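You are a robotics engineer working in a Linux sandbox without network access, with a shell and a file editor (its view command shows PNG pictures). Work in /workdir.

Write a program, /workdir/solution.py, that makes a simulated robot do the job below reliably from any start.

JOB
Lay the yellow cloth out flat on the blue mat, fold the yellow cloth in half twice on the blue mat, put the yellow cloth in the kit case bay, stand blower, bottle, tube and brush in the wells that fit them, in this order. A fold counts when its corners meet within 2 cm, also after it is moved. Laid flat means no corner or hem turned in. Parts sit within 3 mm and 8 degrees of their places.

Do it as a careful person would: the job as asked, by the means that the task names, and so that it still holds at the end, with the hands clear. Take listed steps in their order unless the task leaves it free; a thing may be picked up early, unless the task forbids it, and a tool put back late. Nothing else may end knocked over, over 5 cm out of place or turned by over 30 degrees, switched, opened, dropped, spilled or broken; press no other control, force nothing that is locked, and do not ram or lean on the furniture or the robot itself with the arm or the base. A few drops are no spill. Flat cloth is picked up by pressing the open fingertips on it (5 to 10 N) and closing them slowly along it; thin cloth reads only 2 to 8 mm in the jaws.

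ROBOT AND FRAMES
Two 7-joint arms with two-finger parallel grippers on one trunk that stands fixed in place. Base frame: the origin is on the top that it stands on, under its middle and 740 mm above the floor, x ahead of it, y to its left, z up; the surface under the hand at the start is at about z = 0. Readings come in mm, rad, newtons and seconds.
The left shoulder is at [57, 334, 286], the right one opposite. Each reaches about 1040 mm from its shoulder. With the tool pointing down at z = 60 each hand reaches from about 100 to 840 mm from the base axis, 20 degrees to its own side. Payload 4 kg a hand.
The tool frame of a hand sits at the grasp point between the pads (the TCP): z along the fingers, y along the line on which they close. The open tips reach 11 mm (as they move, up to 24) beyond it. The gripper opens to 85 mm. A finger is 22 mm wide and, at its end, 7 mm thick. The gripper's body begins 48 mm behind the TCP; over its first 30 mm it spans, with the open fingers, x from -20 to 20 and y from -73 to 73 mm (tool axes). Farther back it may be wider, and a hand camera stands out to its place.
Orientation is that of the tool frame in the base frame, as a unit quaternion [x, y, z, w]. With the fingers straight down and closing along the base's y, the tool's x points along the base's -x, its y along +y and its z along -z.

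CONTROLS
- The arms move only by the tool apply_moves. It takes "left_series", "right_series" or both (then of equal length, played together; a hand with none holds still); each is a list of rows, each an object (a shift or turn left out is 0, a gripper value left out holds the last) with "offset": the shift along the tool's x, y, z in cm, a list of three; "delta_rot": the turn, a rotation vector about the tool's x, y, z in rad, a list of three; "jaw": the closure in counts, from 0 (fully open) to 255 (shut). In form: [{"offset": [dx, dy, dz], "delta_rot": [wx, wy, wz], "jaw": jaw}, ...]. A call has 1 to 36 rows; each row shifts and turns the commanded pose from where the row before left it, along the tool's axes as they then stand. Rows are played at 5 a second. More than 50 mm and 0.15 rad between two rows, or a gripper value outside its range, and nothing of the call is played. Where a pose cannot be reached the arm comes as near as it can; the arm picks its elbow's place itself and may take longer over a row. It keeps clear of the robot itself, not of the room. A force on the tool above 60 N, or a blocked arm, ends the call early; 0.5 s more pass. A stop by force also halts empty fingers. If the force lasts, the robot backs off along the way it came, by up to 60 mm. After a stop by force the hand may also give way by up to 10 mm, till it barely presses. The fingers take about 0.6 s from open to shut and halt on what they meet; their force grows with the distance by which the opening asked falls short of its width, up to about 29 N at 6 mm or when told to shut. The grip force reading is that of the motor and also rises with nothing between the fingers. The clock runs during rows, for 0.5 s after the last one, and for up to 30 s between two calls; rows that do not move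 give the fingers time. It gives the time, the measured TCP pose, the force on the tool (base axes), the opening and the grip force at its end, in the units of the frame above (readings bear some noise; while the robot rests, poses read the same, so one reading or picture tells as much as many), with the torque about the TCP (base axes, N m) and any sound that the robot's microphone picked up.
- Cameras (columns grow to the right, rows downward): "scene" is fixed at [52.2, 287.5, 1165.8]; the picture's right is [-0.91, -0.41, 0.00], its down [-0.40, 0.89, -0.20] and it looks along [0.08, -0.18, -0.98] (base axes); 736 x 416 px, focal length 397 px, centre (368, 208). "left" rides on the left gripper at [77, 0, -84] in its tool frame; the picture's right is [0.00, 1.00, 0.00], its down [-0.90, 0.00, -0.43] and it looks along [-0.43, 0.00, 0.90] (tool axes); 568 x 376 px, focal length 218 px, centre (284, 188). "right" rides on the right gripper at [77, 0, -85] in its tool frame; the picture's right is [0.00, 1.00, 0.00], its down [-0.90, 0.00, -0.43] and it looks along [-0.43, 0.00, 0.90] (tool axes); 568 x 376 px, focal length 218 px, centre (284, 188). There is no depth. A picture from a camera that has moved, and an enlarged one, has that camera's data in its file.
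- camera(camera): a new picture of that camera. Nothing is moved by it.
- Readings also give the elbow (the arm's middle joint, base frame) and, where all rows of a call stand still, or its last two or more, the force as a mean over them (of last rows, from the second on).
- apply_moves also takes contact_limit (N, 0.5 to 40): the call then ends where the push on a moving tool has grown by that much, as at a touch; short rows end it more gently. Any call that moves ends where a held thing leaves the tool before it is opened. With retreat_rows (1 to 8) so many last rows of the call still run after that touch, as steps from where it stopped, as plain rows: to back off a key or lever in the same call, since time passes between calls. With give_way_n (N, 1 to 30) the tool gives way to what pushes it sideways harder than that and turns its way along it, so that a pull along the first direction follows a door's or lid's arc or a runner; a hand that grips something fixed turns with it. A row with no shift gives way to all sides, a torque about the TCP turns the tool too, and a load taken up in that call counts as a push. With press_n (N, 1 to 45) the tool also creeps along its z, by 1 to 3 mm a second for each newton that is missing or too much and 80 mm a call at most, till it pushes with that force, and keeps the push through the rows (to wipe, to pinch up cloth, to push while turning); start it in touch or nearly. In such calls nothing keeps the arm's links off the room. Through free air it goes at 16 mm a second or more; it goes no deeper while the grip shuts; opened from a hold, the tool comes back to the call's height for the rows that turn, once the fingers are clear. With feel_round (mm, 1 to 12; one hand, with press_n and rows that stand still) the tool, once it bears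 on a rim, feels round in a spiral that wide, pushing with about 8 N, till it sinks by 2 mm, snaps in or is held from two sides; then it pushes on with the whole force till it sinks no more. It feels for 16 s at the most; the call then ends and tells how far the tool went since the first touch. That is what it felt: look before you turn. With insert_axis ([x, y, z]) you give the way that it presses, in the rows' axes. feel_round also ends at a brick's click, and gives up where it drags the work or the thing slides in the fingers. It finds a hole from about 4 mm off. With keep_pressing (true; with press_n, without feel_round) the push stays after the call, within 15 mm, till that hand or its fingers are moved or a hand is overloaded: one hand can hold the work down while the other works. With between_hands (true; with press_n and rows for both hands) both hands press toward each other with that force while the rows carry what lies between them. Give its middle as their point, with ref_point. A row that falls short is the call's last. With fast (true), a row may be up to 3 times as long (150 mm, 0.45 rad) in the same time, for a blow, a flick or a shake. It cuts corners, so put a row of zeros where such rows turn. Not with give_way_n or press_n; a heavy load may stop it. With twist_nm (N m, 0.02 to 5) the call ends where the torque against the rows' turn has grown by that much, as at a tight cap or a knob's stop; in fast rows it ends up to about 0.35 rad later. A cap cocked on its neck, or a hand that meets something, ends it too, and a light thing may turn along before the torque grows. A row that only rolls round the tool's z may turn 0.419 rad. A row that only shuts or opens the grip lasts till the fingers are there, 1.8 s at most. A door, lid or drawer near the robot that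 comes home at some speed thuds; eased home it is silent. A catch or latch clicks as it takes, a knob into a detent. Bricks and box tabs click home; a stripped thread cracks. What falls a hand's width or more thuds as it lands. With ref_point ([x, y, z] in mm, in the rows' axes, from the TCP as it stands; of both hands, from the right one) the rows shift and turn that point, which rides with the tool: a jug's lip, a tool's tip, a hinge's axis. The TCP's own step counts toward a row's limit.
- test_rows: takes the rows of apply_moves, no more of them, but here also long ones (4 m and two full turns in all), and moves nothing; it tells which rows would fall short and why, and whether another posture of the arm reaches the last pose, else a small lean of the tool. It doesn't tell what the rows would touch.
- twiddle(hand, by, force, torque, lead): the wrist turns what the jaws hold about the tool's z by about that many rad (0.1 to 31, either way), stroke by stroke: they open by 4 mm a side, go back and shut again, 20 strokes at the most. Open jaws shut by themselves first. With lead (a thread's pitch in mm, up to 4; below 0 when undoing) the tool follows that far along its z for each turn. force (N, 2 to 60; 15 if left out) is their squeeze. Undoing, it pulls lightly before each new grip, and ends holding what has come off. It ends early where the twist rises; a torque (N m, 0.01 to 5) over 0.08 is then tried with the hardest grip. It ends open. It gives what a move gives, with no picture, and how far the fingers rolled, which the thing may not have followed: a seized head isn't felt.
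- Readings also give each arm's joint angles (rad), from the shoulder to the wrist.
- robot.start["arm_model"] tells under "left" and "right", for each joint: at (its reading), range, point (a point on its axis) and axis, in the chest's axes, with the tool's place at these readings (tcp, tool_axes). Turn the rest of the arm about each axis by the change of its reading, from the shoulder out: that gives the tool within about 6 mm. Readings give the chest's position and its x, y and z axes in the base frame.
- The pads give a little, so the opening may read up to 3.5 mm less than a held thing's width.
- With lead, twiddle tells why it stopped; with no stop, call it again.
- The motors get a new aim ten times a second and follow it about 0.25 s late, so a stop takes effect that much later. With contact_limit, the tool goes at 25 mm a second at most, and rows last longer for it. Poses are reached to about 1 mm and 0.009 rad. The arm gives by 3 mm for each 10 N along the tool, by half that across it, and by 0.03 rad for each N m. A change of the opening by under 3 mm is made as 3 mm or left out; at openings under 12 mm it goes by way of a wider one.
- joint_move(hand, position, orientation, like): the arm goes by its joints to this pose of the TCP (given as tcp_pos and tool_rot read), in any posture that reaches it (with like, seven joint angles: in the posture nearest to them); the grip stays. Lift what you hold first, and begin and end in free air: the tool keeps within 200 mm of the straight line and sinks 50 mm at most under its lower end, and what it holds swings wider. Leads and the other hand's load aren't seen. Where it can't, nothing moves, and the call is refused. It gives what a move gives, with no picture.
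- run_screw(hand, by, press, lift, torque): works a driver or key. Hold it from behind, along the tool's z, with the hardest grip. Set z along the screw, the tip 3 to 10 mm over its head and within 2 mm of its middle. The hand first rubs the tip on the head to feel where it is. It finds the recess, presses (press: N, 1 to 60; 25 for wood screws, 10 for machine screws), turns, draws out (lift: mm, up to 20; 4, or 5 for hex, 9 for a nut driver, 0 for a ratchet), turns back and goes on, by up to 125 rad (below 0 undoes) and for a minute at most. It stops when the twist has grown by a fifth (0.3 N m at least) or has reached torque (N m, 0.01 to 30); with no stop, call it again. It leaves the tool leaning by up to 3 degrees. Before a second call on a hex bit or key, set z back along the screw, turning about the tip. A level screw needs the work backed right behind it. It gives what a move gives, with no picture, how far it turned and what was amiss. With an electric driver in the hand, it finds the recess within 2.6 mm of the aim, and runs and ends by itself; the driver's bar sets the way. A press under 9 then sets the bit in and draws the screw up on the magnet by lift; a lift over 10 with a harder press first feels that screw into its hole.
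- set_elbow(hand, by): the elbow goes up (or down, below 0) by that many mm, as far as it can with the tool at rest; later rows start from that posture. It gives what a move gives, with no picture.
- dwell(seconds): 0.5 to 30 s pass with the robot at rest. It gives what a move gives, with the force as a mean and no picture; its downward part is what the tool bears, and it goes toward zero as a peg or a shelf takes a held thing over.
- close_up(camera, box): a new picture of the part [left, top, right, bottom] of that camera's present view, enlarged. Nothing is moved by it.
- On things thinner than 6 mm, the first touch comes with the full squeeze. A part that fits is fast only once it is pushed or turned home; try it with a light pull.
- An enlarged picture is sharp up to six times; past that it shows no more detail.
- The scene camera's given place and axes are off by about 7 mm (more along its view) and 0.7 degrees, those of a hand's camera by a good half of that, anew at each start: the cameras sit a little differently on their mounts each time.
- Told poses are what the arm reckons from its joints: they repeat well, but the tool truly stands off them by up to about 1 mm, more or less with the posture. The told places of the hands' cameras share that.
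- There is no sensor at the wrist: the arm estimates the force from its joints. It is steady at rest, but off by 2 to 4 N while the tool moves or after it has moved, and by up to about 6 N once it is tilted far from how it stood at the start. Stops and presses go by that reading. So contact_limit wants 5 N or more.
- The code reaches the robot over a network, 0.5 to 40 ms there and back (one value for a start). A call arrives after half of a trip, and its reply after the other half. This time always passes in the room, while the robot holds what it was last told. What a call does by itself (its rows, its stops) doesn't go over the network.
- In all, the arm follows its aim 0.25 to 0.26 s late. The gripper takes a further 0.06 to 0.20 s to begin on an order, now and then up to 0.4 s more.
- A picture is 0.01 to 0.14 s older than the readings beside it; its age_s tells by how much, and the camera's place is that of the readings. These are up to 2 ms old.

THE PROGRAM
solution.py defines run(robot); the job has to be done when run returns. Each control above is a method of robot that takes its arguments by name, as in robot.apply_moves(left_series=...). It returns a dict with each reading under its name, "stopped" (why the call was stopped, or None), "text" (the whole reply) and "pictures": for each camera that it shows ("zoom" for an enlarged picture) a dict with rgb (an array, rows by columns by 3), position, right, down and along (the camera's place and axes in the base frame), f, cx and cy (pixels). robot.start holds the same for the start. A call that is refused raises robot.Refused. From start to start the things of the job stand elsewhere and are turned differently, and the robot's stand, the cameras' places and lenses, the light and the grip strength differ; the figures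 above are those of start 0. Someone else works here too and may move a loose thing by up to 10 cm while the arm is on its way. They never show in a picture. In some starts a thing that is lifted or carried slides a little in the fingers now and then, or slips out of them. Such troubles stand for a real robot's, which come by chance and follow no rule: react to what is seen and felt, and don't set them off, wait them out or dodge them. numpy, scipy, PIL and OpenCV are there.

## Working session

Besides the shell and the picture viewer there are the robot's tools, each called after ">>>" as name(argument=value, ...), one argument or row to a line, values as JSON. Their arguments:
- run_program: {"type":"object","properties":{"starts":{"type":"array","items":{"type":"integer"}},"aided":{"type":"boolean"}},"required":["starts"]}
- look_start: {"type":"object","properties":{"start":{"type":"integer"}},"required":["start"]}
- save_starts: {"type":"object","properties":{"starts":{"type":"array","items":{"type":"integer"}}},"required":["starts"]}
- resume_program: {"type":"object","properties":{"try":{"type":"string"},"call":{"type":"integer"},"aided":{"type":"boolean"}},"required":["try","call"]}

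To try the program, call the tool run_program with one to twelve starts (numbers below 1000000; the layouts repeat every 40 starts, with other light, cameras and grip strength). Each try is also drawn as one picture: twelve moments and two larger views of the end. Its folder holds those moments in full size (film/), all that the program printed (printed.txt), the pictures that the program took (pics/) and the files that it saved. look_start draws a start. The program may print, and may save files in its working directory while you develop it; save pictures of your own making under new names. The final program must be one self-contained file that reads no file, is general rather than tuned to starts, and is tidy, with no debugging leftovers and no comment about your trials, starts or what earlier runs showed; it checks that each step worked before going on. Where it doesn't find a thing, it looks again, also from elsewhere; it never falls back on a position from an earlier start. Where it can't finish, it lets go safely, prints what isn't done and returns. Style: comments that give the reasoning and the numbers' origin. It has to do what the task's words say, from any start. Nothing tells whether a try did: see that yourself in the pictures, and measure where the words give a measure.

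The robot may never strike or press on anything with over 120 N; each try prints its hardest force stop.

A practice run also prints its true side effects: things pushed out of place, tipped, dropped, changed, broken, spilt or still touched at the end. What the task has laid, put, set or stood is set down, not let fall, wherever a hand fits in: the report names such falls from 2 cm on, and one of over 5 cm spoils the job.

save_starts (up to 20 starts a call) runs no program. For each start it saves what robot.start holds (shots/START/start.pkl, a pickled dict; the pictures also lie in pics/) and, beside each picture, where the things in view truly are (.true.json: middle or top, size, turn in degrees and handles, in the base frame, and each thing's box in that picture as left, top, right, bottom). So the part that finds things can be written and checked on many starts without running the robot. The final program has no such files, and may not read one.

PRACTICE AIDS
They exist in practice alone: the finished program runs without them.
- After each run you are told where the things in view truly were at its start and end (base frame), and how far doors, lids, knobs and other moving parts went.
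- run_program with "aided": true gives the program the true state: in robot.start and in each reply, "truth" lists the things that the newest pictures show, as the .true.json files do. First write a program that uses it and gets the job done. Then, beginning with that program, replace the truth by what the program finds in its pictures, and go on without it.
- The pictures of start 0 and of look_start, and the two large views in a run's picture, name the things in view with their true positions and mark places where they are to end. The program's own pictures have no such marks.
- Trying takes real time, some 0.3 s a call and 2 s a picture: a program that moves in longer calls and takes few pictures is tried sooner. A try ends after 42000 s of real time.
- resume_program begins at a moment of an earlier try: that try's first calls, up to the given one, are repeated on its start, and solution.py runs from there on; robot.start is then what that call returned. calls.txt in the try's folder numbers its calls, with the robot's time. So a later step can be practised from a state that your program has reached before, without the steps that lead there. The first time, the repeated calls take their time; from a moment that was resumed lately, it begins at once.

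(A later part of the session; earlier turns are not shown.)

View /workdir/pics/a.png

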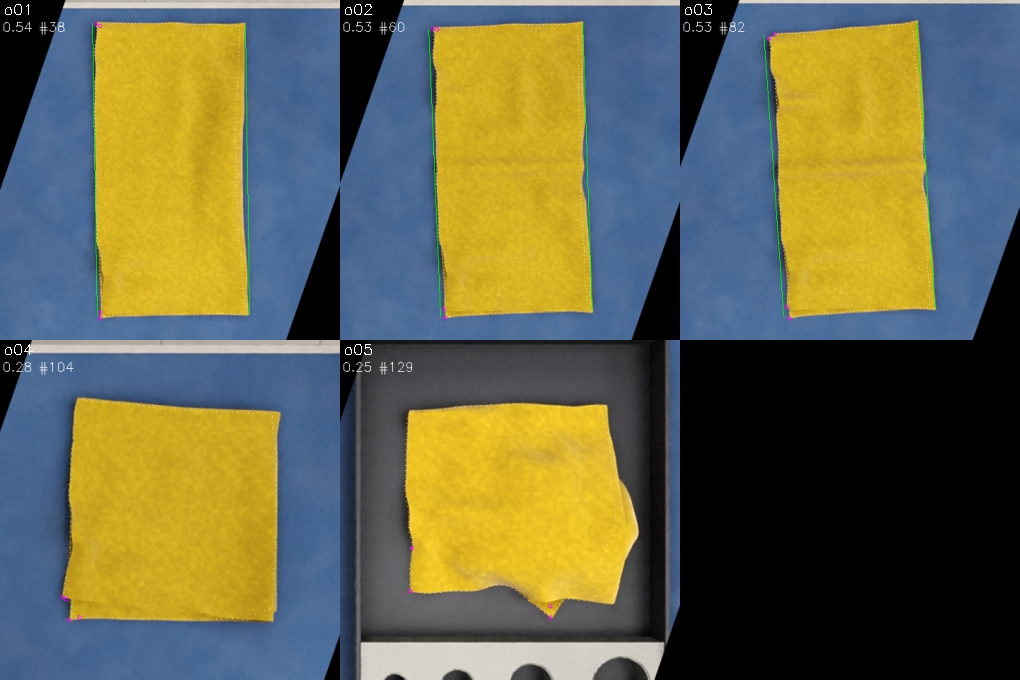

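```bash
cd /workdir; ls dev; wc -l dev/*.py
```

```text
cloth.py
cloth_old.py
cloth_v2.py
core.py
e1.py
e10.py
e11.py
e12.py
e13.py
e14.py
e15.py
e16.py
e2.py
e3.py
e4.py
e5.py
e6.py
e7.py
e8.py
e9.py
ed.py
fake.py
hang.py
lib0.py
lib1.py
m009.pkl
mounts.pkl
off.py
outline.py
parts.py
probe.py
spy.py
state
survey.py
t1.py
t10.py
t11.py
t12.py
t2.py
t3.py
t4.py
t5.py
t6.py
t7.py
t8.py
t9.py
vision.py
   499 dev/cloth.py
   224 dev/cloth_old.py
   406 dev/cloth_v2.py
   319 dev/core.py
    20 dev/e1.py
    12 dev/e10.py
     8 dev/e11.py
    29 dev/e12.py
    23 dev/e13.py
    61 dev/e14.py
     8 dev/e15.py
     8 dev/e16.py
    27 dev/e2.py
    29 dev/e3.py
    40 dev/e4.py
    38 dev/e5.py
    11 dev/e6.py
    20 dev/e7.py
    25 dev/e8.py
    12 dev/e9.py
     8 dev/ed.py
    25 dev/fake.py
    80 dev/hang.py
    87 dev/lib0.py
    64 dev/lib1.py
    32 dev/off.py
   199 dev/outline.py
   365 dev/parts.py
    17 dev/probe.py
    90 dev/spy.py
   133 dev/survey.py
    13 dev/t1.py
    20 dev/t10.py
    27 dev/t11.py
    17 dev/t12.py
    19 dev/t2.py
     9 dev/t3.py
    22 dev/t4.py
    27 dev/t5.py
    17 dev/t6.py
     8 dev/t7.py
    15 dev/t8.py
    14 dev/t9.py
   430 dev/vision.py
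  3557 total
```

```bash
cd /workdir; cat dev/cloth.py
```

```text
# ---------------------------------------------------------------- handling the cloth

PRESS = 0.8       # the arm gives 3 mm for 10 N: this and the cloth's 1.7 mm press with about 8 N
INSET = 16.0      # of a pinch from the corner: half a finger and a margin
SLACK = 3.0       # left between two grips, since taut cloth would be pulled out of one
SHOWING = 9.0     # of the lower layer's hem after the first fold: room for a fingertip's corner
DOUBLE = 2.55     # a ridge of one layer reads 1.6 to 2.4 in the jaws, one of two layers 2.6 to 3.8
EMPTY = 0.25      # shut jaws read 0.0, and 0.7 more for each layer between them
NEAR = 125.0      # the least x for hanging cloth, which then clears the mast's foot
HANG = np.array([350.0, 40.0, 470.0])  # the cloth's diagonal (424) then hangs clear of the case
HANG_YAWS = 135.0 + np.arange(-150, 151, 30)
WATCH = tilted([350, -220, 215], -90, 75)
ASIDE = tilted([430, -330, 250], -90, 45)
LEANS = sorted(itertools.product((0, 5, -5, 10, -10, 15, -15, 20, -20, 28, 35), repeat=2), key=np.linalg.norm)
HEAP, FLAT, STRIP, PACKET, STOWED = range(5)


@dataclass(frozen=True)
class Pinch:
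    """A way to take hold of flat cloth. On an edge it closes across the edge, with the outer fingertip
    that far on the cloth (bite), the inner one at rest, and the hand rolled outward by so much."""
    opening: float
    bite: float = None
    roll: float = 0.0


HEM = Pinch(28.0, bite=3.0)  # narrower ones often push up no ridge
MIDDLE = Pinch(36.0)
# Friction alone takes only the top layer of a packet. So the outer finger slides on the mat and
# pushes up all four, while the roll lets the inner one stand on top of them.
SCOOP = Pinch(38.0, bite=-7.0, roll=6.0)


def holding(point, yaw, lean):
    """The pose that has the shut fingertips' middle at this point."""
    pose = Pose(point, yaw, lean)
    return pose.moved(-tip_reach(0) * pose.axes[:, 2])


def tips_at(point, yaw, tilt):
    """The pose with the shut fingertips' middle above this point, and their lowest edge at its height."""
    return holding(point + HALF_FINGER * abs(np.sin(np.radians(tilt))) * UP, yaw, tilt * heading(yaw))


def tips_of(pose):
    return pose.pos + tip_reach(0) * pose.axes[:, 2]


def eased(hand, pose):
    """The pose, leant about its fingertips as little as it takes to be in reach."""
    away = unit((pose.wrist - SHOULDER[hand])[:2])
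    options = (holding(tips_of(pose), pose.yaw, pose.lean + way * more * away) for more in range(0, 41, 4) for way in (1, -1))
    return next((option for option in options if in_reach(hand, option)), pose)


def shifted(poses, xy=(0, 0), z=0.0):
    return {hand: pose.moved(at_height(xy, z)) for hand, pose in poses.items()}


def span_of(poses):
    return tips_of(poses["left"]) - tips_of(poses["right"])


def spaced(poses, by):
    """Both hands' poses, this much further apart."""
    return {hand: pose.moved(SIDE[hand] * by / 2 * unit(span_of(poses))) for hand, pose in poses.items()}


@dataclass(frozen=True, eq=False)
class Mark:
    """Where a hand is to hold the cloth: this deep inside a point of the rim."""
    rim: np.ndarray
    inward: np.ndarray
    depth: float

    @property
    def point(self):
        return at_height(self.rim + self.depth * self.inward, 0)


def edge_marks(edge, pinch):
    return [Mark(rim, edge.inward, pinch.bite + pinch.opening)
            for rim in (edge.start + INSET * edge.along, edge.end - INSET * edge.along)]


@dataclass(frozen=True)
class Way:
    """Both hands' poses from a pinch to its release, and the mark that each one takes."""
    cost: float
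    poses: list
    marks: dict


class Cloth:
    """Lays the cloth out, folds it and puts it into the bay. It looks before each step and
    goes on from the state that it sees, so a step that failed is made good."""

    def __init__(self, site):
        self.site, self.arms = site, site.arms
        self.stage, self.spreads = HEAP, 0
        self.random = np.random.default_rng(1)

    @property
    def middle(self):
        """Where the flat cloth is to lie: 18 inside the mat's far edge and 45 from the case."""
        return np.array([self.site.far - 18, self.site.case.outline()[:, 1].min() - 45]) - CLOTH / 2

    def in_bay(self, xy, margin=0.0):
        return bool(np.all(np.abs(self.site.case.local(xy) - BAY_MIDDLE) < BAY_HALF - margin))

    def floor(self, xy):
        return CASE_FLOOR if self.in_bay(xy) else 0.0

    def look(self):
        """Finds the cloth and checks on the case from afar, then takes the outline from four sides."""
        site = self.site
        site.travel({**site.lookout(self.middle[1], (380, 380)), "left": site.over_case()})
        whole = [site.eyes.look(hand) for hand in HANDS]
        site.follow_case(whole[0])
        rough = Outline(whole, (10, site.right), (site.far + 40, site.case.centre[1] + 140))
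        low, high = rough.line.min(axis=0) - 30, rough.line.max(axis=0) + 30
        box, views = box_round((low + high) / 2, (high - low) / 2, 0, 20), []
        for reaches in ((380, 480), (480, 380)):
            site.travel(site.lookout(np.clip(rough.middle[1], -150, 220), reaches))
            views += [site.eyes.look(hand, box) for hand in HANDS]
        outline = Outline(views, low, high, self.floor(rough.middle) + 1)
        if DEBUG: dump(outline, self)
        return outline

    def stage_of(self, outline):
        """What the outline shows. A heap can look like a fold, so it counts one step on at the most."""
        lengths = np.array(sorted(outline.side_pairs, key=sum))
        stray = max(outline.stray(edge) for edge in outline.sides)
        inside = outline.line[:, 0].max() < self.site.far + 4

        def sized(short, long):
            return all(low < length < high for pair, (low, high) in zip(lengths, (short, long)) for length in pair)

        # A fold whose corners miss by some mm leaves the cloth wider than its half by half of that.
        whole, half = (CLOTH - 16, CLOTH + 14), (CLOTH / 2 - 14, CLOTH / 2 + 11)
        packet = sized(half, half) and stray < 14
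        stages = {STOWED: packet and self.in_bay(outline.line, -2), PACKET: packet and not self.in_bay(outline.middle),
                  STRIP: sized(half, whole) and stray < 11,
                  FLAT: sized(whole, whole) and stray < 10.5 and outline.least_reach > CLOTH - 23
                  and outline.area > 0.965 * CLOTH ** 2}
        log('sides', R0(lengths), round(stray, 1), round(outline.least_reach), round(outline.area / CLOTH ** 2, 3), inside)
        return max((stage for stage, seen in stages.items() if seen and inside and stage <= self.stage + 1), default=HEAP)

    # ------------------------------------------------------------ pinching

    def has_room(self, hand, pose, opening, margin=8.0):
        return in_reach(hand, pose) and self.site.clearance(hand_balls(pose, opening)) > margin

    @staticmethod
    def pressed(poses, opening, slide):
        """Where the hands press on the mat with open fingers if, on shutting, they are to slide to these poses."""
        return shifted(poses, -np.asarray(slide), tip_reach(opening) - tip_reach(0) - PRESS)

    def pinch(self, poses, opening, slide=(0, 0)):
        """Presses the fingertips on the cloth, shuts them and lifts them just off it. Returns the jaws' openings."""
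        start = self.pressed(poses, opening, slide)
        self.arms.go(Step(shifted(start, z=13), speed=120), Step(start, speed=30), Step(rows=1),
                     Step(shifted(poses, z=-PRESS), dict.fromkeys(poses, 0), rows=7), Step(rows=2),
                     Step(shifted(poses, z=6), speed=30), Step(rows=1))
        log('pinch', [self.arms.width(h) for h in poses])
        return {hand: self.arms.width(hand) for hand in poses}

    def unpinch(self, poses, opening, slide=(0, 0)):
        """Undoes a pinch: the fingertips press on the cloth and draw its ridge flat as they open."""
        end = self.pressed(poses, opening + 3, slide)
        self.arms.go(Step(shifted(poses, z=-PRESS), speed=30), Step(end, dict.fromkeys(poses, opening + 3), rows=7),
                     Step(rows=1), Step(shifted(end, z=9), speed=30), Step(shifted(end, z=70)))

    def pair_way(self, marks, stations, pinch, least_lean):
        """The best way for both hands through these pairs of points, closing across the line between them.
        They lean along it as little as it takes to have reach and room. None if no way does."""
        ways = []
        for first, *cameras in itertools.product((0, 1), (0, 180), (0, 180)):
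            ends = {"left": first, "right": 1 - first}
            turns = np.unwrap([bearing(pair[first] - pair[1 - first]) for pair in stations], period=360)
            if np.abs(wrap(turns - 90)).max() > 112:  # the arms would cross
                continue
            yaws, apart = {}, {}
            for hand, camera in zip(HANDS, cameras):
                halfway = Pose(stations[len(turns) // 2][ends[hand]], turns.mean() + camera)
                yaws[hand] = turns - turns.mean() + unwound(hand, halfway).yaw
                apart[hand] = SIDE[hand] * (-1 if camera else 1)

            def poses_at(index, leans):
                return {hand: tips_at(stations[index][ends[hand]], yaws[hand][index], apart[hand] * lean)
                        for hand, lean in zip(HANDS, leans)}

            def fits(poses):
                return (all(self.has_room(hand, pose, pinch.opening + 4) for hand, pose in poses.items())
                        and hands_gap(poses, pinch.opening + 4) > 4 and arms_gap(poses) > 10)

            slide = self.slide_of(pinch, marks[0])
            take = next((leans for leans in LEANS if min(leans) >= least_lean and fits(poses_at(0, leans))
                         and fits(shifted(poses_at(0, leans), -slide))), None)
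            lay = take and next((leans for leans in LEANS if fits(poses_at(-1, leans))), None)
            for start, end in ((take, take), (take, lay)) if lay else ():
                poses = [poses_at(index, leans) for index, leans in enumerate(np.linspace(start, end, len(stations)))]
                if all(fits(pair) for pair in poses):
                    turning = sum(abs(yaws[hand][0] - self.arms.aim[hand].yaw) for hand in HANDS) / 40
                    ways.append(Way(np.abs([start, end]).sum() + np.ptp(turns) / 6 + turning, poses,
                                    {hand: marks[end] for hand, end in ends.items()}))
                    break
        return min(ways, key=lambda way: way.cost, default=None)

    @staticmethod
    def slide_of(pinch, mark):
        """How far the hands slide while they shut. On an edge the inner fingers stay put, so the cloth isn't dragged."""
        return np.zeros(2) if pinch.bite is None else pinch.opening / 2 * mark.inward

    def trailing_way(self, marks, pinch, lead, hang, end, outward, run, least_lean=-90):
        """The way to lift the cloth by these marks till it hangs free, and to trail it down for the length
        of run till the hands are at either side of end. What faced the bearing lead then faces outward."""
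        points, back, swing = np.array([mark.point for mark in marks]), -heading(outward), wrap(outward - lead)
        start, end = points.mean(axis=0), at_height(end, self.floor(end))

        def station(middle, share):
            return middle + turned(points - start, share * swing)

        # The hands rise over the cloth's middle, so that it isn't dragged.
        up = at_height(start[:2] + 0.45 * hang * np.mean([mark.inward for mark in marks], axis=0), hang + CASE_TOP)
        up[0] = max(up[0], NEAR)
        top = end + at_height(run * back, hang + CASE_TOP - end[2])
        stations = [points, station(start + [0.1, 0.1, 0.3] * (up - start), 0)]
        stations += [station(up + share * (top - up), share) for share in np.linspace(0, 1, int(abs(swing) / 25) + 3)]
        stations += [station(end + at_height(far * back, z), 1)
                     for far, z in ((run, hang), (run - 0.3 * hang, 0.76 * hang), (30, 25), (8, 8), (0, 0))]
        return self.pair_way(marks, stations, pinch, least_lean)

    def take(self, outline, way, pinch):
        """Pinches the cloth at the way's marks, after a last look from just above. Returns the
        hands' poses there and their openings, or None if they can't go that way after all."""
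        slide, poses = self.slide_of(pinch, way.marks["left"]), {}
        for limit in (30, 10):
            self.site.unwind(limit)
            self.site.travel(shifted(way.poses[0], -slide, 70), pinch.opening)
            if self.arms.can_follow(way.poses):
                break
        else:
            return None
        log('way', round(way.cost), [(round(p.yaw), round(p.lean @ heading(p.yaw))) for q in (way.poses[0], way.poses[-1]) for p in q.values()])
        for hand, mark in way.marks.items():
            shift = outline.shift_in(self.site.eyes.look(hand, box_round(mark.rim, 55, 0, 5)), mark.rim + 8 * mark.inward)
            if shift is None:
                raise Trouble("the cloth is no longer where it was")
            shift, pose = shift + outline.rim(mark.rim, mark.inward) * mark.inward, way.poses[0][hand]
            poses[hand] = holding(tips_of(pose) + at_height(shift, 0), pose.yaw, pose.lean - pinch.roll * mark.inward)
            if not self.has_room(hand, poses[hand].moved(at_height(-slide, 0)), pinch.opening + 4, 5):
                return None
        return poses, self.pinch(poses, pinch.opening, slide)

    def trail(self, way, taken):
        """Carries the cloth along the way, from the poses in which it was taken. Returns the last poses."""
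        more = np.linalg.norm(span_of(taken)) - np.linalg.norm(span_of(way.poses[0])) - SLACK
        path = [spaced(poses, more) for poses in way.poses[1:]]
        self.arms.go(*(Step(poses, speed=150) for poses in path[:-4]), Step(rows=4))
        if DEBUG: SPY.peek(); log('hanging', [self.arms.width(h) for h in HANDS], SPY.spreadof())
        self.arms.go(*(Step(poses, speed=speed) for poses, speed in zip(path[-4:-1], (110, 140, 70))))
        return path[-1]

    def let_fall_over(self, poses, outward, layers):
        """Lets go of a crease. It stands up between the fingers, so the rear ones then push it over."""
        ahead, z = heading(outward), 0.8 * layers
        self.arms.go(Step(shifted(poses, z=z), speed=40), Step(shifted(poses, 9 * ahead, z), dict.fromkeys(HANDS, 18), rows=3),
                     Step(rows=1), Step(shifted(poses, 28 * ahead, z + 7), speed=40), Step(shifted(poses, 30 * ahead, 80)))

    # ------------------------------------------------------------ laying it flat

    def spread(self, outline):
        """Trails the cloth out by the neatest hem, or by a long part of one. Returns whether it did.
        A corner that tucked under tends to do so again, so chance has a growing share in the choice."""
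        edges = outline.hems + [(edge, 60 + (CLOTH - edge.length) / 3) for edge in outline.hem_parts
                                if 120 < edge.length < CLOTH - 25]
        plans, depth = [], HEM.bite + HEM.opening
        for number, (edge, flaws) in enumerate(sorted(edges, key=lambda pair: pair[1])[:5]):
            marks, lead = edge_marks(edge, HEM), bearing(-edge.inward)
            for outward in (0, 180):
                if abs(wrap(outward - lead)) < 125 and max(mark.rim[0] for mark in marks) < self.site.far + 3:
                    end = self.middle + (CLOTH / 2 - depth + outward / 30) * heading(outward)
                    run = min(end[0] - NEAR, 370) if outward == 0 else 325
                    way = self.trailing_way(marks, HEM, lead, np.hypot(CLOTH, CLOTH - edge.length) - depth + 5, end, outward, run)
                    if way:
                        plans.append((flaws + way.cost / 4 + self.random.uniform(0, 8 * self.spreads), number, way, outward))
        tried = []
        for _, number, way, outward in sorted(plans, key=lambda plan: plan[0]):
            if number not in tried and len(tried) < 3:
                tried.append(number)
                log('spread', round(np.linalg.norm(span_of(way.poses[0])) + 2 * INSET), 'faces', round(bearing(-way.marks['left'].inward)), 'to', outward)
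                poses, widths = self.take(outline, way, HEM) or (None, None)
                if poses and all(EMPTY < width < DOUBLE + 0.2 for width in widths.values()):
                    self.unpinch(self.trail(way, poses), HEM.opening, -(HEM.opening / 2 + 1.5) * heading(outward))
                    return True
                if poses:
                    self.unpinch(poses, HEM.opening, self.slide_of(HEM, way.marks["left"]))
        return False

    def corner_pinch(self, corner):
        """The left hand's pose and opening for pinching up a corner of the outline; None if it has no room."""
        edge = max(corner.before, corner.after, key=lambda edge: edge.length)
        if edge.length > 35 and corner.angle > 60:
            closing, opening = edge.inward, 30.0
            inset = min(INSET + self.random.uniform(0, 40), edge.length - 15)
            point = corner.tip + inset * (edge.along if edge is corner.after else -edge.along) + (HEM.bite + opening / 2) * closing
        else:
            closing, opening = left_of(corner.inward), 40.0
            point = corner.tip + (corner.gap + 20) * corner.inward
        options = [unwound("left", tips_at(at_height(point, self.floor(point)), bearing(closing) + side, tilt))
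                   for tilt in (0, 12, -12, 24, 36) for side in (90, -90)]
        options = [pose for pose in options if point[0] < self.site.far - 15
                   and self.has_room("left", pose, opening + 4) and in_reach("left", pose.raised(150))]
        pose = min(options, key=lambda pose: np.linalg.norm(pose.lean) + 0.05 * abs(pose.yaw - 100), default=None)
        return pose and (pose, opening)

    def take_corner(self, outline):
        """Lifts the cloth by the bend of its outline that looks most like one of its corners. Chance
        has a share in the choice, lest the same heap come about again and again."""
        def looks(corner):
            return (min(corner.before.length, corner.after.length, 50) - abs(corner.angle - 78) - 3 * corner.gap
                    + self.random.uniform(0, 20))

        pinches = filter(None, map(self.corner_pinch, sorted(outline.corners, key=looks, reverse=True)))
        for pose, opening in itertools.islice(pinches, 3):
            log('corner', R0(pose.pos), opening, R0(pose.lean), R0(np.sort(np.linalg.norm(SPY.corners()[:, :2] - pose.pos[:2], axis=1))) if SPY.truth else '')
            self.site.unwind(20)
            self.site.travel({"left": pose.raised(70), "right": ASIDE}, opening)
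            if self.pinch({"left": pose}, opening)["left"] > EMPTY:
                self.arms.go(Step({"left": pose.raised(150)}, speed=120))
                return
            self.unpinch({"left": pose}, opening)
        raise Trouble("no corner of the cloth could be pinched up")

    def scan(self):
        """Hangs the cloth from the left hand and turns it before the right one's camera."""
        yaws = HANG_YAWS if self.arms.aim["left"].yaw < HANG_YAWS.mean() else HANG_YAWS[::-1]
        self.arms.go(Step({"left": tips_at(HANG, yaws[0], 0), "right": WATCH}, {"right": JAW_MAX}, speed=150), Step(rows=8))
        if self.arms.winding("right") > 15:
            self.arms.unwind("right")
        views = {}
        for yaw in yaws:
            self.arms.go(Step({"left": tips_at(HANG, yaw, 0)}, rows=5), Step(rows=3))
            views[yaw] = self.site.eyes.look("right", box_round(HANG, 100, HANG[2] - 430, HANG[2] - 130))
        if DEBUG: dump_scan(HANG, views)
        return Drape(HANG, views)

    def snatch(self, tip):
        """Turns this tip of the hanging cloth toward the right hand, which takes it. Returns the spot, or None."""
        yaw = HANG_YAWS.mean() + np.clip(wrap(-62 - tip.facing - HANG_YAWS.mean()), -150, 150)
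        facing = np.clip(wrap(tip.facing + yaw), -70, -45)
        spot = HANG + turned(tip.point - 16 * unit(tip.point), yaw) - at_height(18 * heading(facing), 0)
        pose = tilted(spot, facing, 70)
        ready, there = (pose.moved(-back * pose.axes[:, 2]) for back in (100, tip_reach(0)))
        if not (in_reach("right", ready) and self.has_room("right", there, 56)):
            log('no reach', R0(spot), round(facing))
            return None
        turn_rows = int(abs(yaw - self.arms.aim["left"].yaw) / 6) + 1
        self.arms.go(Step({"left": tips_at(HANG, yaw, 0), "right": ready}, {"right": 56}, rows=turn_rows), Step(rows=10))
        self.arms.go(Step({"right": there}, speed=80), Step(jaws={"right": 0}, rows=4), Step(rows=1))
        log('snatch', round(tip.distance), round(tip.seen, 1), round(np.linalg.norm(tip.point[:2])), R0(spot), round(facing), self.arms.width("right"))
        if self.arms.width("right") > EMPTY:
            return spot
        self.arms.go(Step(jaws={"right": 56}, rows=2), Step({"right": ready}))
        return None

    def lay_from_air(self, spot):
        """Swings the line between the two grips level, and trails the cloth onto the mat toward the
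        robot. The grips stay crumpled, but the hem that hung lowest comes to lie free and straight."""
        span = np.linalg.norm(spot - HANG) - 4
        far, y = self.site.far, self.middle[1] - 10
        yaws = {"left": 90 if self.arms.aim["left"].yaw < 180 else 255, "right": -90}
        way = [{hand: eased(hand, holding([far + dx, y + SIDE[hand] * span / 2, z], yaws[hand], (0, 0))) for hand in HANDS}
               for dx, z in ((30, 335), (-35, 270), (-165, 140), (-285, 25), (-315, 10))]
        now, first, swing = dict(self.arms.aim), unit(HANG - spot), []
        for share in np.linspace(0, 1, 7)[1:]:
            line = span * unit((1 - share) * first + share * np.array([0, 1, 0]))
            upper = HANG + [share, share, share ** 2] * ([far + 30, y + span / 2, 335] - HANG)
            poses = {hand: now[hand].toward(way[0][hand], share) for hand in HANDS}
            swing.append({hand: holding(point, pose.yaw, pose.lean)
                          for (hand, pose), point in zip(poses.items(), (upper, upper - line))})
        self.arms.go(*(Step(poses, speed=150) for poses in swing), Step(rows=5))
        log('level', round(span), [self.arms.width(h) for h in HANDS])
        if DEBUG: SPY.peek()
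        self.arms.go(*(Step(poses, speed=140) for poses in way[1:]),
                     Step(shifted(way[-1], z=6), dict.fromkeys(HANDS, 36), rows=3), Step(rows=2),
                     Step(shifted(way[-1], z=90), speed=150))

    def flatten(self, outline):
        """Held at both ends of a hem, the cloth falls open. A heap shows no hem, so it is first hung
        from one corner, which brings the next ones out along its lower rim."""
        if self.spreads < (8 if outline.area > 0.8 * CLOTH ** 2 else 3):
            done = self.spread(outline)
            self.spreads += 1
            if done or outline.area > 0.9 * CLOTH ** 2 and self.spreads < 4:
                return
        self.spreads = 0
        self.take_corner(outline)
        tips = sorted((tip for tip in self.scan().tips if 200 < tip.distance < 345), key=lambda tip: -tip.promise)
        log('tips', R0([(t.distance, t.promise) for t in tips[:4]]))
        for tip in tips[:3]:
            spot = self.snatch(tip)
            if spot is not None:
                self.lay_from_air(spot)
                return
        raise Trouble("no second corner of the hanging cloth could be taken")

    # ------------------------------------------------------------ folding and stowing

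    def crease_way(self, outline, across, outward, longer, least_lean):
        """The way to lift the cloth by the middles of the side that faces across and of the opposite one,
        and to trail it toward outward. The half that comes to lie below is made longer by so much."""
        sides, ways = [outline.side(across), outline.side(across + 180)], []
        for lead in bearing(sides[0].middle - sides[1].middle) + np.array([90, -90]):
            # A leaning fingertip's low corner is then 1.5 inside the rim.
            marks = [Mark(side.middle - longer / 2 * heading(lead), side.inward, HALF_FINGER + 1.5 if least_lean > 0 else INSET)
                     for side in sides]
            if abs(wrap(outward - lead)) < 125:
                ways.append(self.trailing_way(marks, MIDDLE, lead, CLOTH / 2 + 8, self.middle + 110 * heading(outward),
                                              outward, 240, least_lean))
        return min(filter(None, ways), key=lambda way: way.cost, default=None)

    def fold_once(self, outline):
        """Lifted along its middle, the cloth hangs with its halves face to face, and is trailed down so.
        The corners are never touched, so they stay flat. The crease is best laid along x, which puts
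        the hands side by side for the next fold."""
        ways = [(self.crease_way(outline, across, outward, SHOWING, -90), outward) for across in (0, 90) for outward in (90, -90, 0)]
        for way, outward in sorted((plan for plan in ways if plan[0]), key=lambda plan: plan[0].cost + 40 * (plan[1] == 0))[:3]:
            log('fold 1', round(bearing(span_of(way.poses[0]))), 'to', outward)
            poses, widths = self.take(outline, way, MIDDLE) or (None, None)
            if poses and min(widths.values()) > EMPTY:
                self.let_fall_over(self.trail(way, poses), outward, 2)
                return
            if poses:
                self.unpinch(poses, MIDDLE.opening)
                raise Trouble("the cloth wasn't pinched up for its first fold")
        self.spread(outline)

    def fold_again(self, outline):
        """The same across the strip. Friction takes only the layer that is touched, so the fingertips
        lean, and their low corners stand on the lower hem, which carries the upper one up with it."""
        way = self.crease_way(outline, bearing(max(outline.sides, key=lambda side: side.length).inward), 0, 0, 10)
        log('fold 2')
        poses, widths = way and self.take(outline, way, MIDDLE) or (None, None)
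        if poses is None:
            self.stage = HEAP
            self.flatten(outline)
        elif min(widths.values()) > DOUBLE:
            self.let_fall_over(self.trail(way, poses), 0, 4)
        else:  # an upper layer taken alone is drawn back, so that more of the lower one shows
            poses = {hand: pose.moved(at_height(5 * (widths[hand] < DOUBLE) * way.marks[hand].inward, 0)) for hand, pose in poses.items()}
            self.arms.go(Step(shifted(poses, z=6), speed=30))
            self.unpinch(poses, MIDDLE.opening)
            raise Trouble("not both layers were pinched up for the second fold")

    def stow(self, outline):
        """Carries the packet by its last crease, round which all four layers hang, and trails it into the bay."""
        case, edge, depth = self.site.case, outline.side(0), SCOOP.bite + SCOOP.opening
        way = self.trailing_way(edge_marks(edge, SCOOP), SCOOP, bearing(-edge.inward), CLOTH / 2 - depth + 12,
                                case.place(BAY_MIDDLE + [CLOTH / 4 - depth, 0]), case.turn, 135)
        log('stow')
        poses, widths = way and self.take(outline, way, SCOOP) or (None, None)
        if poses is None:
            raise Trouble("no way into the bay was found for the cloth")
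        if min(widths.values()) < EMPTY:
            self.let_fall_over(poses, bearing(-edge.inward), 4)
            raise Trouble("the folded cloth wasn't scooped up")
        self.let_fall_over(self.trail(way, poses), case.turn, 4)

    def recover(self):
        """After a step that failed: lowers what is still held onto the mat, and frees the hands."""
        arms = self.arms
        holders = [hand for hand in HANDS if arms.jaw[hand] < 5 and arms.width(hand) > EMPTY]
        if holders:
            hand, idle = holders[0], OTHER[holders[0]]
            arms.move(Step(jaws={idle: 40}, rows=3), Step({idle: arms.aim[idle].raised(50)}, speed=100))
            arms.move(Step({idle: tilted([430, 400 * SIDE[idle], 330], 90 * SIDE[idle], 30)}))
            # It is first lifted clear of the table's edge, over which it would pull itself down.
            yaw, (x, y) = SIDE[hand] * np.clip(SIDE[hand] * arms.aim[hand].yaw, 45, 240), self.middle
            for point in ((x + 40, y, HANG[2]), (x + 110, y, 400), (x - 110, y, 25)):
                arms.move(Step({hand: eased(hand, holding(point, yaw, (0, 0)))}, speed=130))
        self.site.withdraw()

    def finish(self):
        steps = {HEAP: self.flatten, FLAT: self.fold_once, STRIP: self.fold_again, PACKET: self.stow}
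        for _ in range(ROUNDS):
            try:
                outline = self.look()
                self.stage = self.stage_of(outline)
                log('STAGE', self.stage, SPY.cloth(), SPY.spreadof())
                if DEBUG: SPY.stages.append(self.stage); SPY.check_stop(self)
                if self.stage == STOWED:
                    return
                steps[self.stage](outline)
            except Trouble as trouble:
                print("Trying again:", trouble)
                self.recover()
        raise Trouble("the cloth didn't come to lie as it should")
```

```bash
cd /workdir; cat dev/core.py
```

```text
from dataclasses import dataclass, replace
from functools import cached_property
import itertools
import re

import cv2
import numpy as np
from scipy import ndimage
from scipy.optimize import least_squares
from scipy.spatial.distance import cdist
from scipy.spatial.transform import Rotation

# Lengths are in mm and angles in degrees, in the base frame, unless a name says otherwise.

HANDS = ("left", "right")
SIDE = {"left": 1, "right": -1}
OTHER = {"left": "right", "right": "left"}
UP = np.array([0.0, 0.0, 1.0])
TOOL_DOWN = np.diag([-1.0, 1.0, -1.0])
JAW_MAX, HALF_FINGER = 85.0, 11.0
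ROW_S, ROW_RAD, CALL_ROWS = 0.2, 0.14, 36  # apply_moves' row time and limits, the turn with a margin
FULL_SPEED = 240.0                         # mm/s: 48 of the 50 mm allowed in a row

# From arm_model: the wrist lies 310 behind the TCP; with these links and the elbow's
# stop at 145 degrees it can be 243 to 735 from the shoulder. A margin is kept at both ends.
SHOULDER = {hand: np.array([60.0, 330.0 * SIDE[hand], 286.0]) for hand in HANDS}
UPPER_ARM, FOREARM, WRIST_BACK = 421.0, 314.0, 310.0
WRIST_NEAR, WRIST_FAR = 256.0, 712.0
WRIST_BEND, WRIST_ROLL = 110.0, 165.0  # the last two joints stop at 117 and 175


class Trouble(Exception):
    """A step did not work; the message says what was seen or felt."""


def unit(vector):
    return np.asarray(vector, float) / max(np.linalg.norm(vector), 1e-9)


def heading(angle):
    return np.array([np.cos(np.radians(angle)), np.sin(np.radians(angle))])


def bearing(vector):
    return float(np.degrees(np.arctan2(vector[1], vector[0])))


def wrap(angle):
    return (angle + 180.0) % 360.0 - 180.0


def left_of(vector):
    return np.array([-vector[1], vector[0]])


def at_height(xy, z):
    xy = np.asarray(xy, float)[..., :2]
    return np.concatenate([xy, np.full(xy.shape[:-1] + (1,), float(z))], axis=-1)


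def tip_reach(opening):
    """How far the tips stand beyond the TCP: an arc through the stated 11 (open) and 24 (shut)."""
    return 24.4 - 57.0 + np.sqrt(57.0 ** 2 - (opening / 2 - 5.0) ** 2)


# ---------------------------------------------------------------- moving the arms


@dataclass(frozen=True, eq=False)
class Pose:
    """A hand's pose. At yaw 0 it closes along y, with its camera toward the robot; yaw is not
    wrapped, so that a turn never crosses the wrist's stop. lean points where the wrist leans to."""
    pos: np.ndarray
    yaw: float
    lean: np.ndarray = (0.0, 0.0)

    def __post_init__(self):
        object.__setattr__(self, "pos", np.array(self.pos, float))
        object.__setattr__(self, "lean", np.array(self.lean, float))

    @cached_property
    def axes(self):
        lean = Rotation.from_rotvec([-self.lean[1], self.lean[0], 0.0], degrees=True)
        return (lean * Rotation.from_euler("z", self.yaw, degrees=True)).as_matrix() @ TOOL_DOWN

    @property
    def wrist(self):
        return self.pos - WRIST_BACK * self.axes[:, 2]

    def moved(self, shift):
        return replace(self, pos=self.pos + shift)

    def raised(self, by):
        return self.moved([0.0, 0.0, by])

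    def toward(self, other, share):
        return Pose(self.pos + share * (other.pos - self.pos), self.yaw + share * (other.yaw - self.yaw),
                    self.lean + share * (other.lean - self.lean))


def tilted(pos, yaw, tilt):
    """A pose tilted about the closing line, with the camera on the upper side."""
    return Pose(pos, yaw, tilt * heading(yaw))


def middle_yaw(hand, pose):
    """The yaw at which the last joint is at zero: the camera then faces away from the shoulder."""
    return bearing(pose.wrist - SHOULDER[hand]) + 180.0 * SIDE[hand]


def unwound(hand, pose):
    """The same pose, its yaw counted within the wrist's range."""
    middle = middle_yaw(hand, pose)
    return replace(pose, yaw=middle + wrap(pose.yaw - middle))


def forearm(hand, pose):
    """The direction from the elbow, in its highest place, to the wrist."""
    reach = pose.wrist - SHOULDER[hand]
    span = np.linalg.norm(reach)
    share = np.clip((span ** 2 + FOREARM ** 2 - UPPER_ARM ** 2) / (2 * span * FOREARM), -1, 1)
    return share * reach / span - np.sqrt(1 - share ** 2) * unit(UP - reach * reach[2] / span ** 2)


def plain_posture(hand, pose):
    """The seven joint angles at which the arm takes this pose within one upright plane."""
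    azimuth, lower, tool = bearing(pose.wrist - SHOULDER[hand]), forearm(hand, pose), pose.axes[:, 2]
    upper, hinge = unit(pose.wrist - FOREARM * lower - SHOULDER[hand]), at_height(heading(azimuth + 90), 0)

    def angle(first, second, axis):
        return np.degrees(np.arctan2(np.linalg.det([first, second, axis]), first @ second))

    bend, roll = unit(np.cross(lower, tool)), middle_yaw(hand, pose) - pose.yaw
    roll += wrap(angle(bend, -pose.axes[:, 1], tool) - roll)
    return np.array([-SIDE[hand] * azimuth, angle(UP, upper, hinge), 0, angle(upper, lower, hinge),
                     SIDE[hand] * angle(hinge, bend, lower), angle(lower, tool, bend), SIDE[hand] * roll])


def in_reach(hand, pose):
    """Whether the arm takes this pose in its plain posture, with all joints well within their ranges."""
    return (WRIST_NEAR < np.linalg.norm(pose.wrist - SHOULDER[hand]) < WRIST_FAR
            and bool(np.all(np.abs(plain_posture(hand, pose)[5:]) < (WRIST_BEND, WRIST_ROLL))))


def row_between(old, new):
    return {"offset": (old.axes.T @ (new.pos - old.pos) / 10).tolist(),
            "delta_rot": Rotation.from_matrix(old.axes.T @ new.axes).as_rotvec().tolist()}


def hand_balls(pose, opening):
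    """The hand and wrist as balls (middles, radii), measured in the other hand's pictures."""
    finger = [(x, side * (opening / 2 + 3.5), tip_reach(opening) - back, 5.5)
              for x in (-6, 6) for back in (5.5, 15, 25, 35) for side in (-1, 1)]
    links = [(0, side * y, z, radius) for side in (-1, 1)
             for y, z, radius in ((opening / 2 + 14, -20, 17), (opening / 4 + 30, -45, 21), (46, -68, 23))]
    body = [(0, 0, -70, 32), (0, 0, -110, 42), (82, 0, -98, 22), (50, 0, -100, 24), (-34, 0, -98, 27),
            (52, 25, -148, 33), (52, -25, -148, 33)] + [(0, 0, z, 52) for z in range(-160, -320, -50)]
    balls = np.array(finger + links + body, float)
    return pose.pos + balls[:, :3] @ pose.axes.T, balls[:, 3]


def gap_between(first, second):
    """The least gap between two sets of balls."""
    return float(np.min(cdist(first[0], second[0]) - first[1][:, None] - second[1]))


def hands_gap(poses, opening):
    """The gap between the hands. The robot itself holds their points 178 behind the TCP about 140 apart."""
    wrists = [poses[hand].pos - 178 * poses[hand].axes[:, 2] for hand in HANDS]
    return min(np.linalg.norm(wrists[0] - wrists[1]) - 140,
               gap_between(*(hand_balls(poses[hand], opening) for hand in HANDS)))


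def arms_gap(poses):
    """The gap between the forearms, which the robot keeps about 140 apart."""
    left, right = (poses[hand].wrist - np.linspace(0, FOREARM, 9)[:, None] * forearm(hand, poses[hand]) for hand in HANDS)
    return cdist(left, right).min() - 140


def along_way(first, last, pitch=40.0):
    """Both hands' poses along a straight stretch, about pitch mm (or half as many degrees) apart."""
    length = max(max(np.linalg.norm(last[hand].pos - first[hand].pos), 2 * abs(last[hand].yaw - first[hand].yaw))
                 for hand in last)
    return [{**first, **{hand: first[hand].toward(last[hand], share) for hand in last}}
            for share in np.linspace(0, 1, int(length / pitch) + 2)[1:]]


@dataclass
class Step:
    """One straight stretch for one or both hands; the jaws go evenly to their new opening."""
    poses: dict = None
    jaws: dict = None
    speed: float = FULL_SPEED
    rows: int = 1


class Arms:
    """Turns absolute poses into apply_moves' relative rows and keeps the newest readings."""

    def __init__(self, robot):
        self.robot = robot
        self.readings = dict(robot.start)
        self.aim, self.jaw = {}, {}
        for hand in HANDS:
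            self.aim[hand] = self.first_pose(hand)
            self.jaw[hand] = self.width(hand)

    def first_pose(self, hand):
        pose = self.measured(hand, 0.0)
        last_joint = np.degrees(self.readings[hand + "_joint angles"][6])
        return self.measured(hand, middle_yaw(hand, pose) - SIDE[hand] * last_joint)

    def measured(self, hand, near_yaw):
        axes = Rotation.from_quat(self.readings[hand + "_tool_rot"]).as_matrix()
        back = -axes[:, 2]
        lean = unit(back[:2]) * np.degrees(np.arctan2(np.linalg.norm(back[:2]), back[2]))
        upright = Rotation.from_rotvec([lean[1], -lean[0], 0.0], degrees=True).as_matrix() @ axes
        yaw = near_yaw + wrap(bearing(-upright[:, 0]) - near_yaw)
        return Pose(self.readings[hand + "_tcp_pos"], yaw, lean)

    def pose(self, hand):
        return self.measured(hand, self.aim[hand].yaw)

    def width(self, hand):
        return self.readings[hand + "_width"]

    def force(self, hand):
        return np.array(self.readings[hand + "_ft_force"], float)

    def winding(self, hand):
        """How far the first and third joints have wound away from the plain posture."""
        off = np.degrees(self.readings[hand + "_joint angles"]) - plain_posture(hand, self.pose(hand))
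        return np.abs(off[[0, 2]]).max()

    def unwind(self, hand):
        """Brings the arm back to its plain posture, if it can. The hand ends where it began."""
        pose = self.pose(hand)
        log('unwind', hand, round(self.winding(hand)))
        try:
            self.readings.update(self.robot.joint_move(
                hand=hand, position=pose.pos.tolist(), orientation=Rotation.from_matrix(pose.axes).as_quat().tolist(),
                like=np.radians(plain_posture(hand, pose)).tolist()))
        except self.robot.Refused as refusal:
            print("The arm keeps its posture:", refusal)
        self.aim[hand] = self.pose(hand)

    def rows_for(self, steps, hands):
        """The rows of these steps, each with the aims and openings that it leads to."""
        aim, jaw, rows = dict(self.aim), dict(self.jaw), []
        for step in steps:
            first, first_jaw = dict(aim), dict(jaw)
            goal, count = {**aim, **(step.poses or {})}, step.rows
            for hand in hands:
                shift = np.linalg.norm(goal[hand].pos - aim[hand].pos)
                marks = [aim[hand].toward(goal[hand], share).axes for share in np.linspace(0, 1, 5)]
                turn = 4 * max(Rotation.from_matrix(a.T @ b).magnitude() for a, b in zip(marks, marks[1:]))
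                count = max(count, int(np.ceil(shift / (step.speed * ROW_S))), int(np.ceil(turn / ROW_RAD)))
            for share in np.arange(1, count + 1) / count:
                row = {}
                for hand in hands:
                    new = first[hand].toward(goal[hand], share)
                    row[hand], aim[hand] = row_between(aim[hand], new), new
                    if hand in (step.jaws or {}):
                        jaw[hand] = first_jaw[hand] + share * (step.jaws[hand] - first_jaw[hand])
                        row[hand]["jaw"] = int(np.clip(round(255 * (1 - jaw[hand] / JAW_MAX)), 0, 255))
                rows.append((row, dict(aim), dict(jaw)))
        return rows

    def move(self, *steps, **options):
        """Plays the steps. Returns why they ended early, or None."""
        hands = [hand for hand in HANDS if any(hand in {**(s.poses or {}), **(s.jaws or {})} for s in steps)]
        rows = self.rows_for(steps, hands)
        for first in range(0, len(rows), CALL_ROWS):
            part = rows[first:first + CALL_ROWS]
            series = {hand + "_series": [row[hand] for row, *_ in part] for hand in hands}
            reply = self.robot.apply_moves(**series, **options)
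            self.readings.update(reply)
            short = next((line for line in reply["text"].splitlines() if "out of reach" in line), None)
            cause = reply["stopped"] or short
            last = re.search(r"row (\d+)", reply["text"]) if cause else None
            _, self.aim, self.jaw = part[min(int(last.group(1)), len(part)) - 1 if last else -1]
            for hand in hands:
                # Rows add to the robot's own aim, which is known only from the readings after a
                # stop. Pressed on something the tool stands off its aim, so no reading is taken then.
                seen = self.pose(hand)
                astray = np.linalg.norm(seen.pos - self.aim[hand].pos) > 1.5 and seen.pos[2] > 75
                if cause or astray or "press_n" in options:
                    self.aim[hand] = seen
            if cause:
                return cause
        return None

    def go(self, *steps, **options):
        """Plays steps that have to run to their end."""
        cause = self.move(*steps, **options)
        if cause:
            raise Trouble(f"a move ended early: {cause}")

    def settle(self, *steps):
        """Plays steps that end in free air and rests there, so that pictures and readings agree."""
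        self.go(*steps, Step(rows=2))
        for hand in steps[-1].poses:
            self.aim[hand] = replace(self.aim[hand], pos=self.pose(hand).pos)

    def can_follow(self, way):
        """Asks the robot whether the hands can go through these poses from where they are."""
        aim, series = dict(self.aim), {hand: [] for hand in HANDS if any(hand in poses for poses in way)}
        for poses in way:
            first, goal = dict(aim), {**aim, **poses}
            count = int(max(abs(goal[hand].yaw - aim[hand].yaw) for hand in series) // 60) + 1
            for share, hand in itertools.product(np.arange(1, count + 1) / count, series):
                new = first[hand].toward(goal[hand], share)
                series[hand].append(row_between(aim[hand], new))
                aim[hand] = new
        try:
            text = self.robot.test_rows(**{hand + "_series": rows for hand, rows in series.items()})["text"]
        except self.robot.Refused:
            return False
        return "every row is in reach" in text and "fall short" not in text
```

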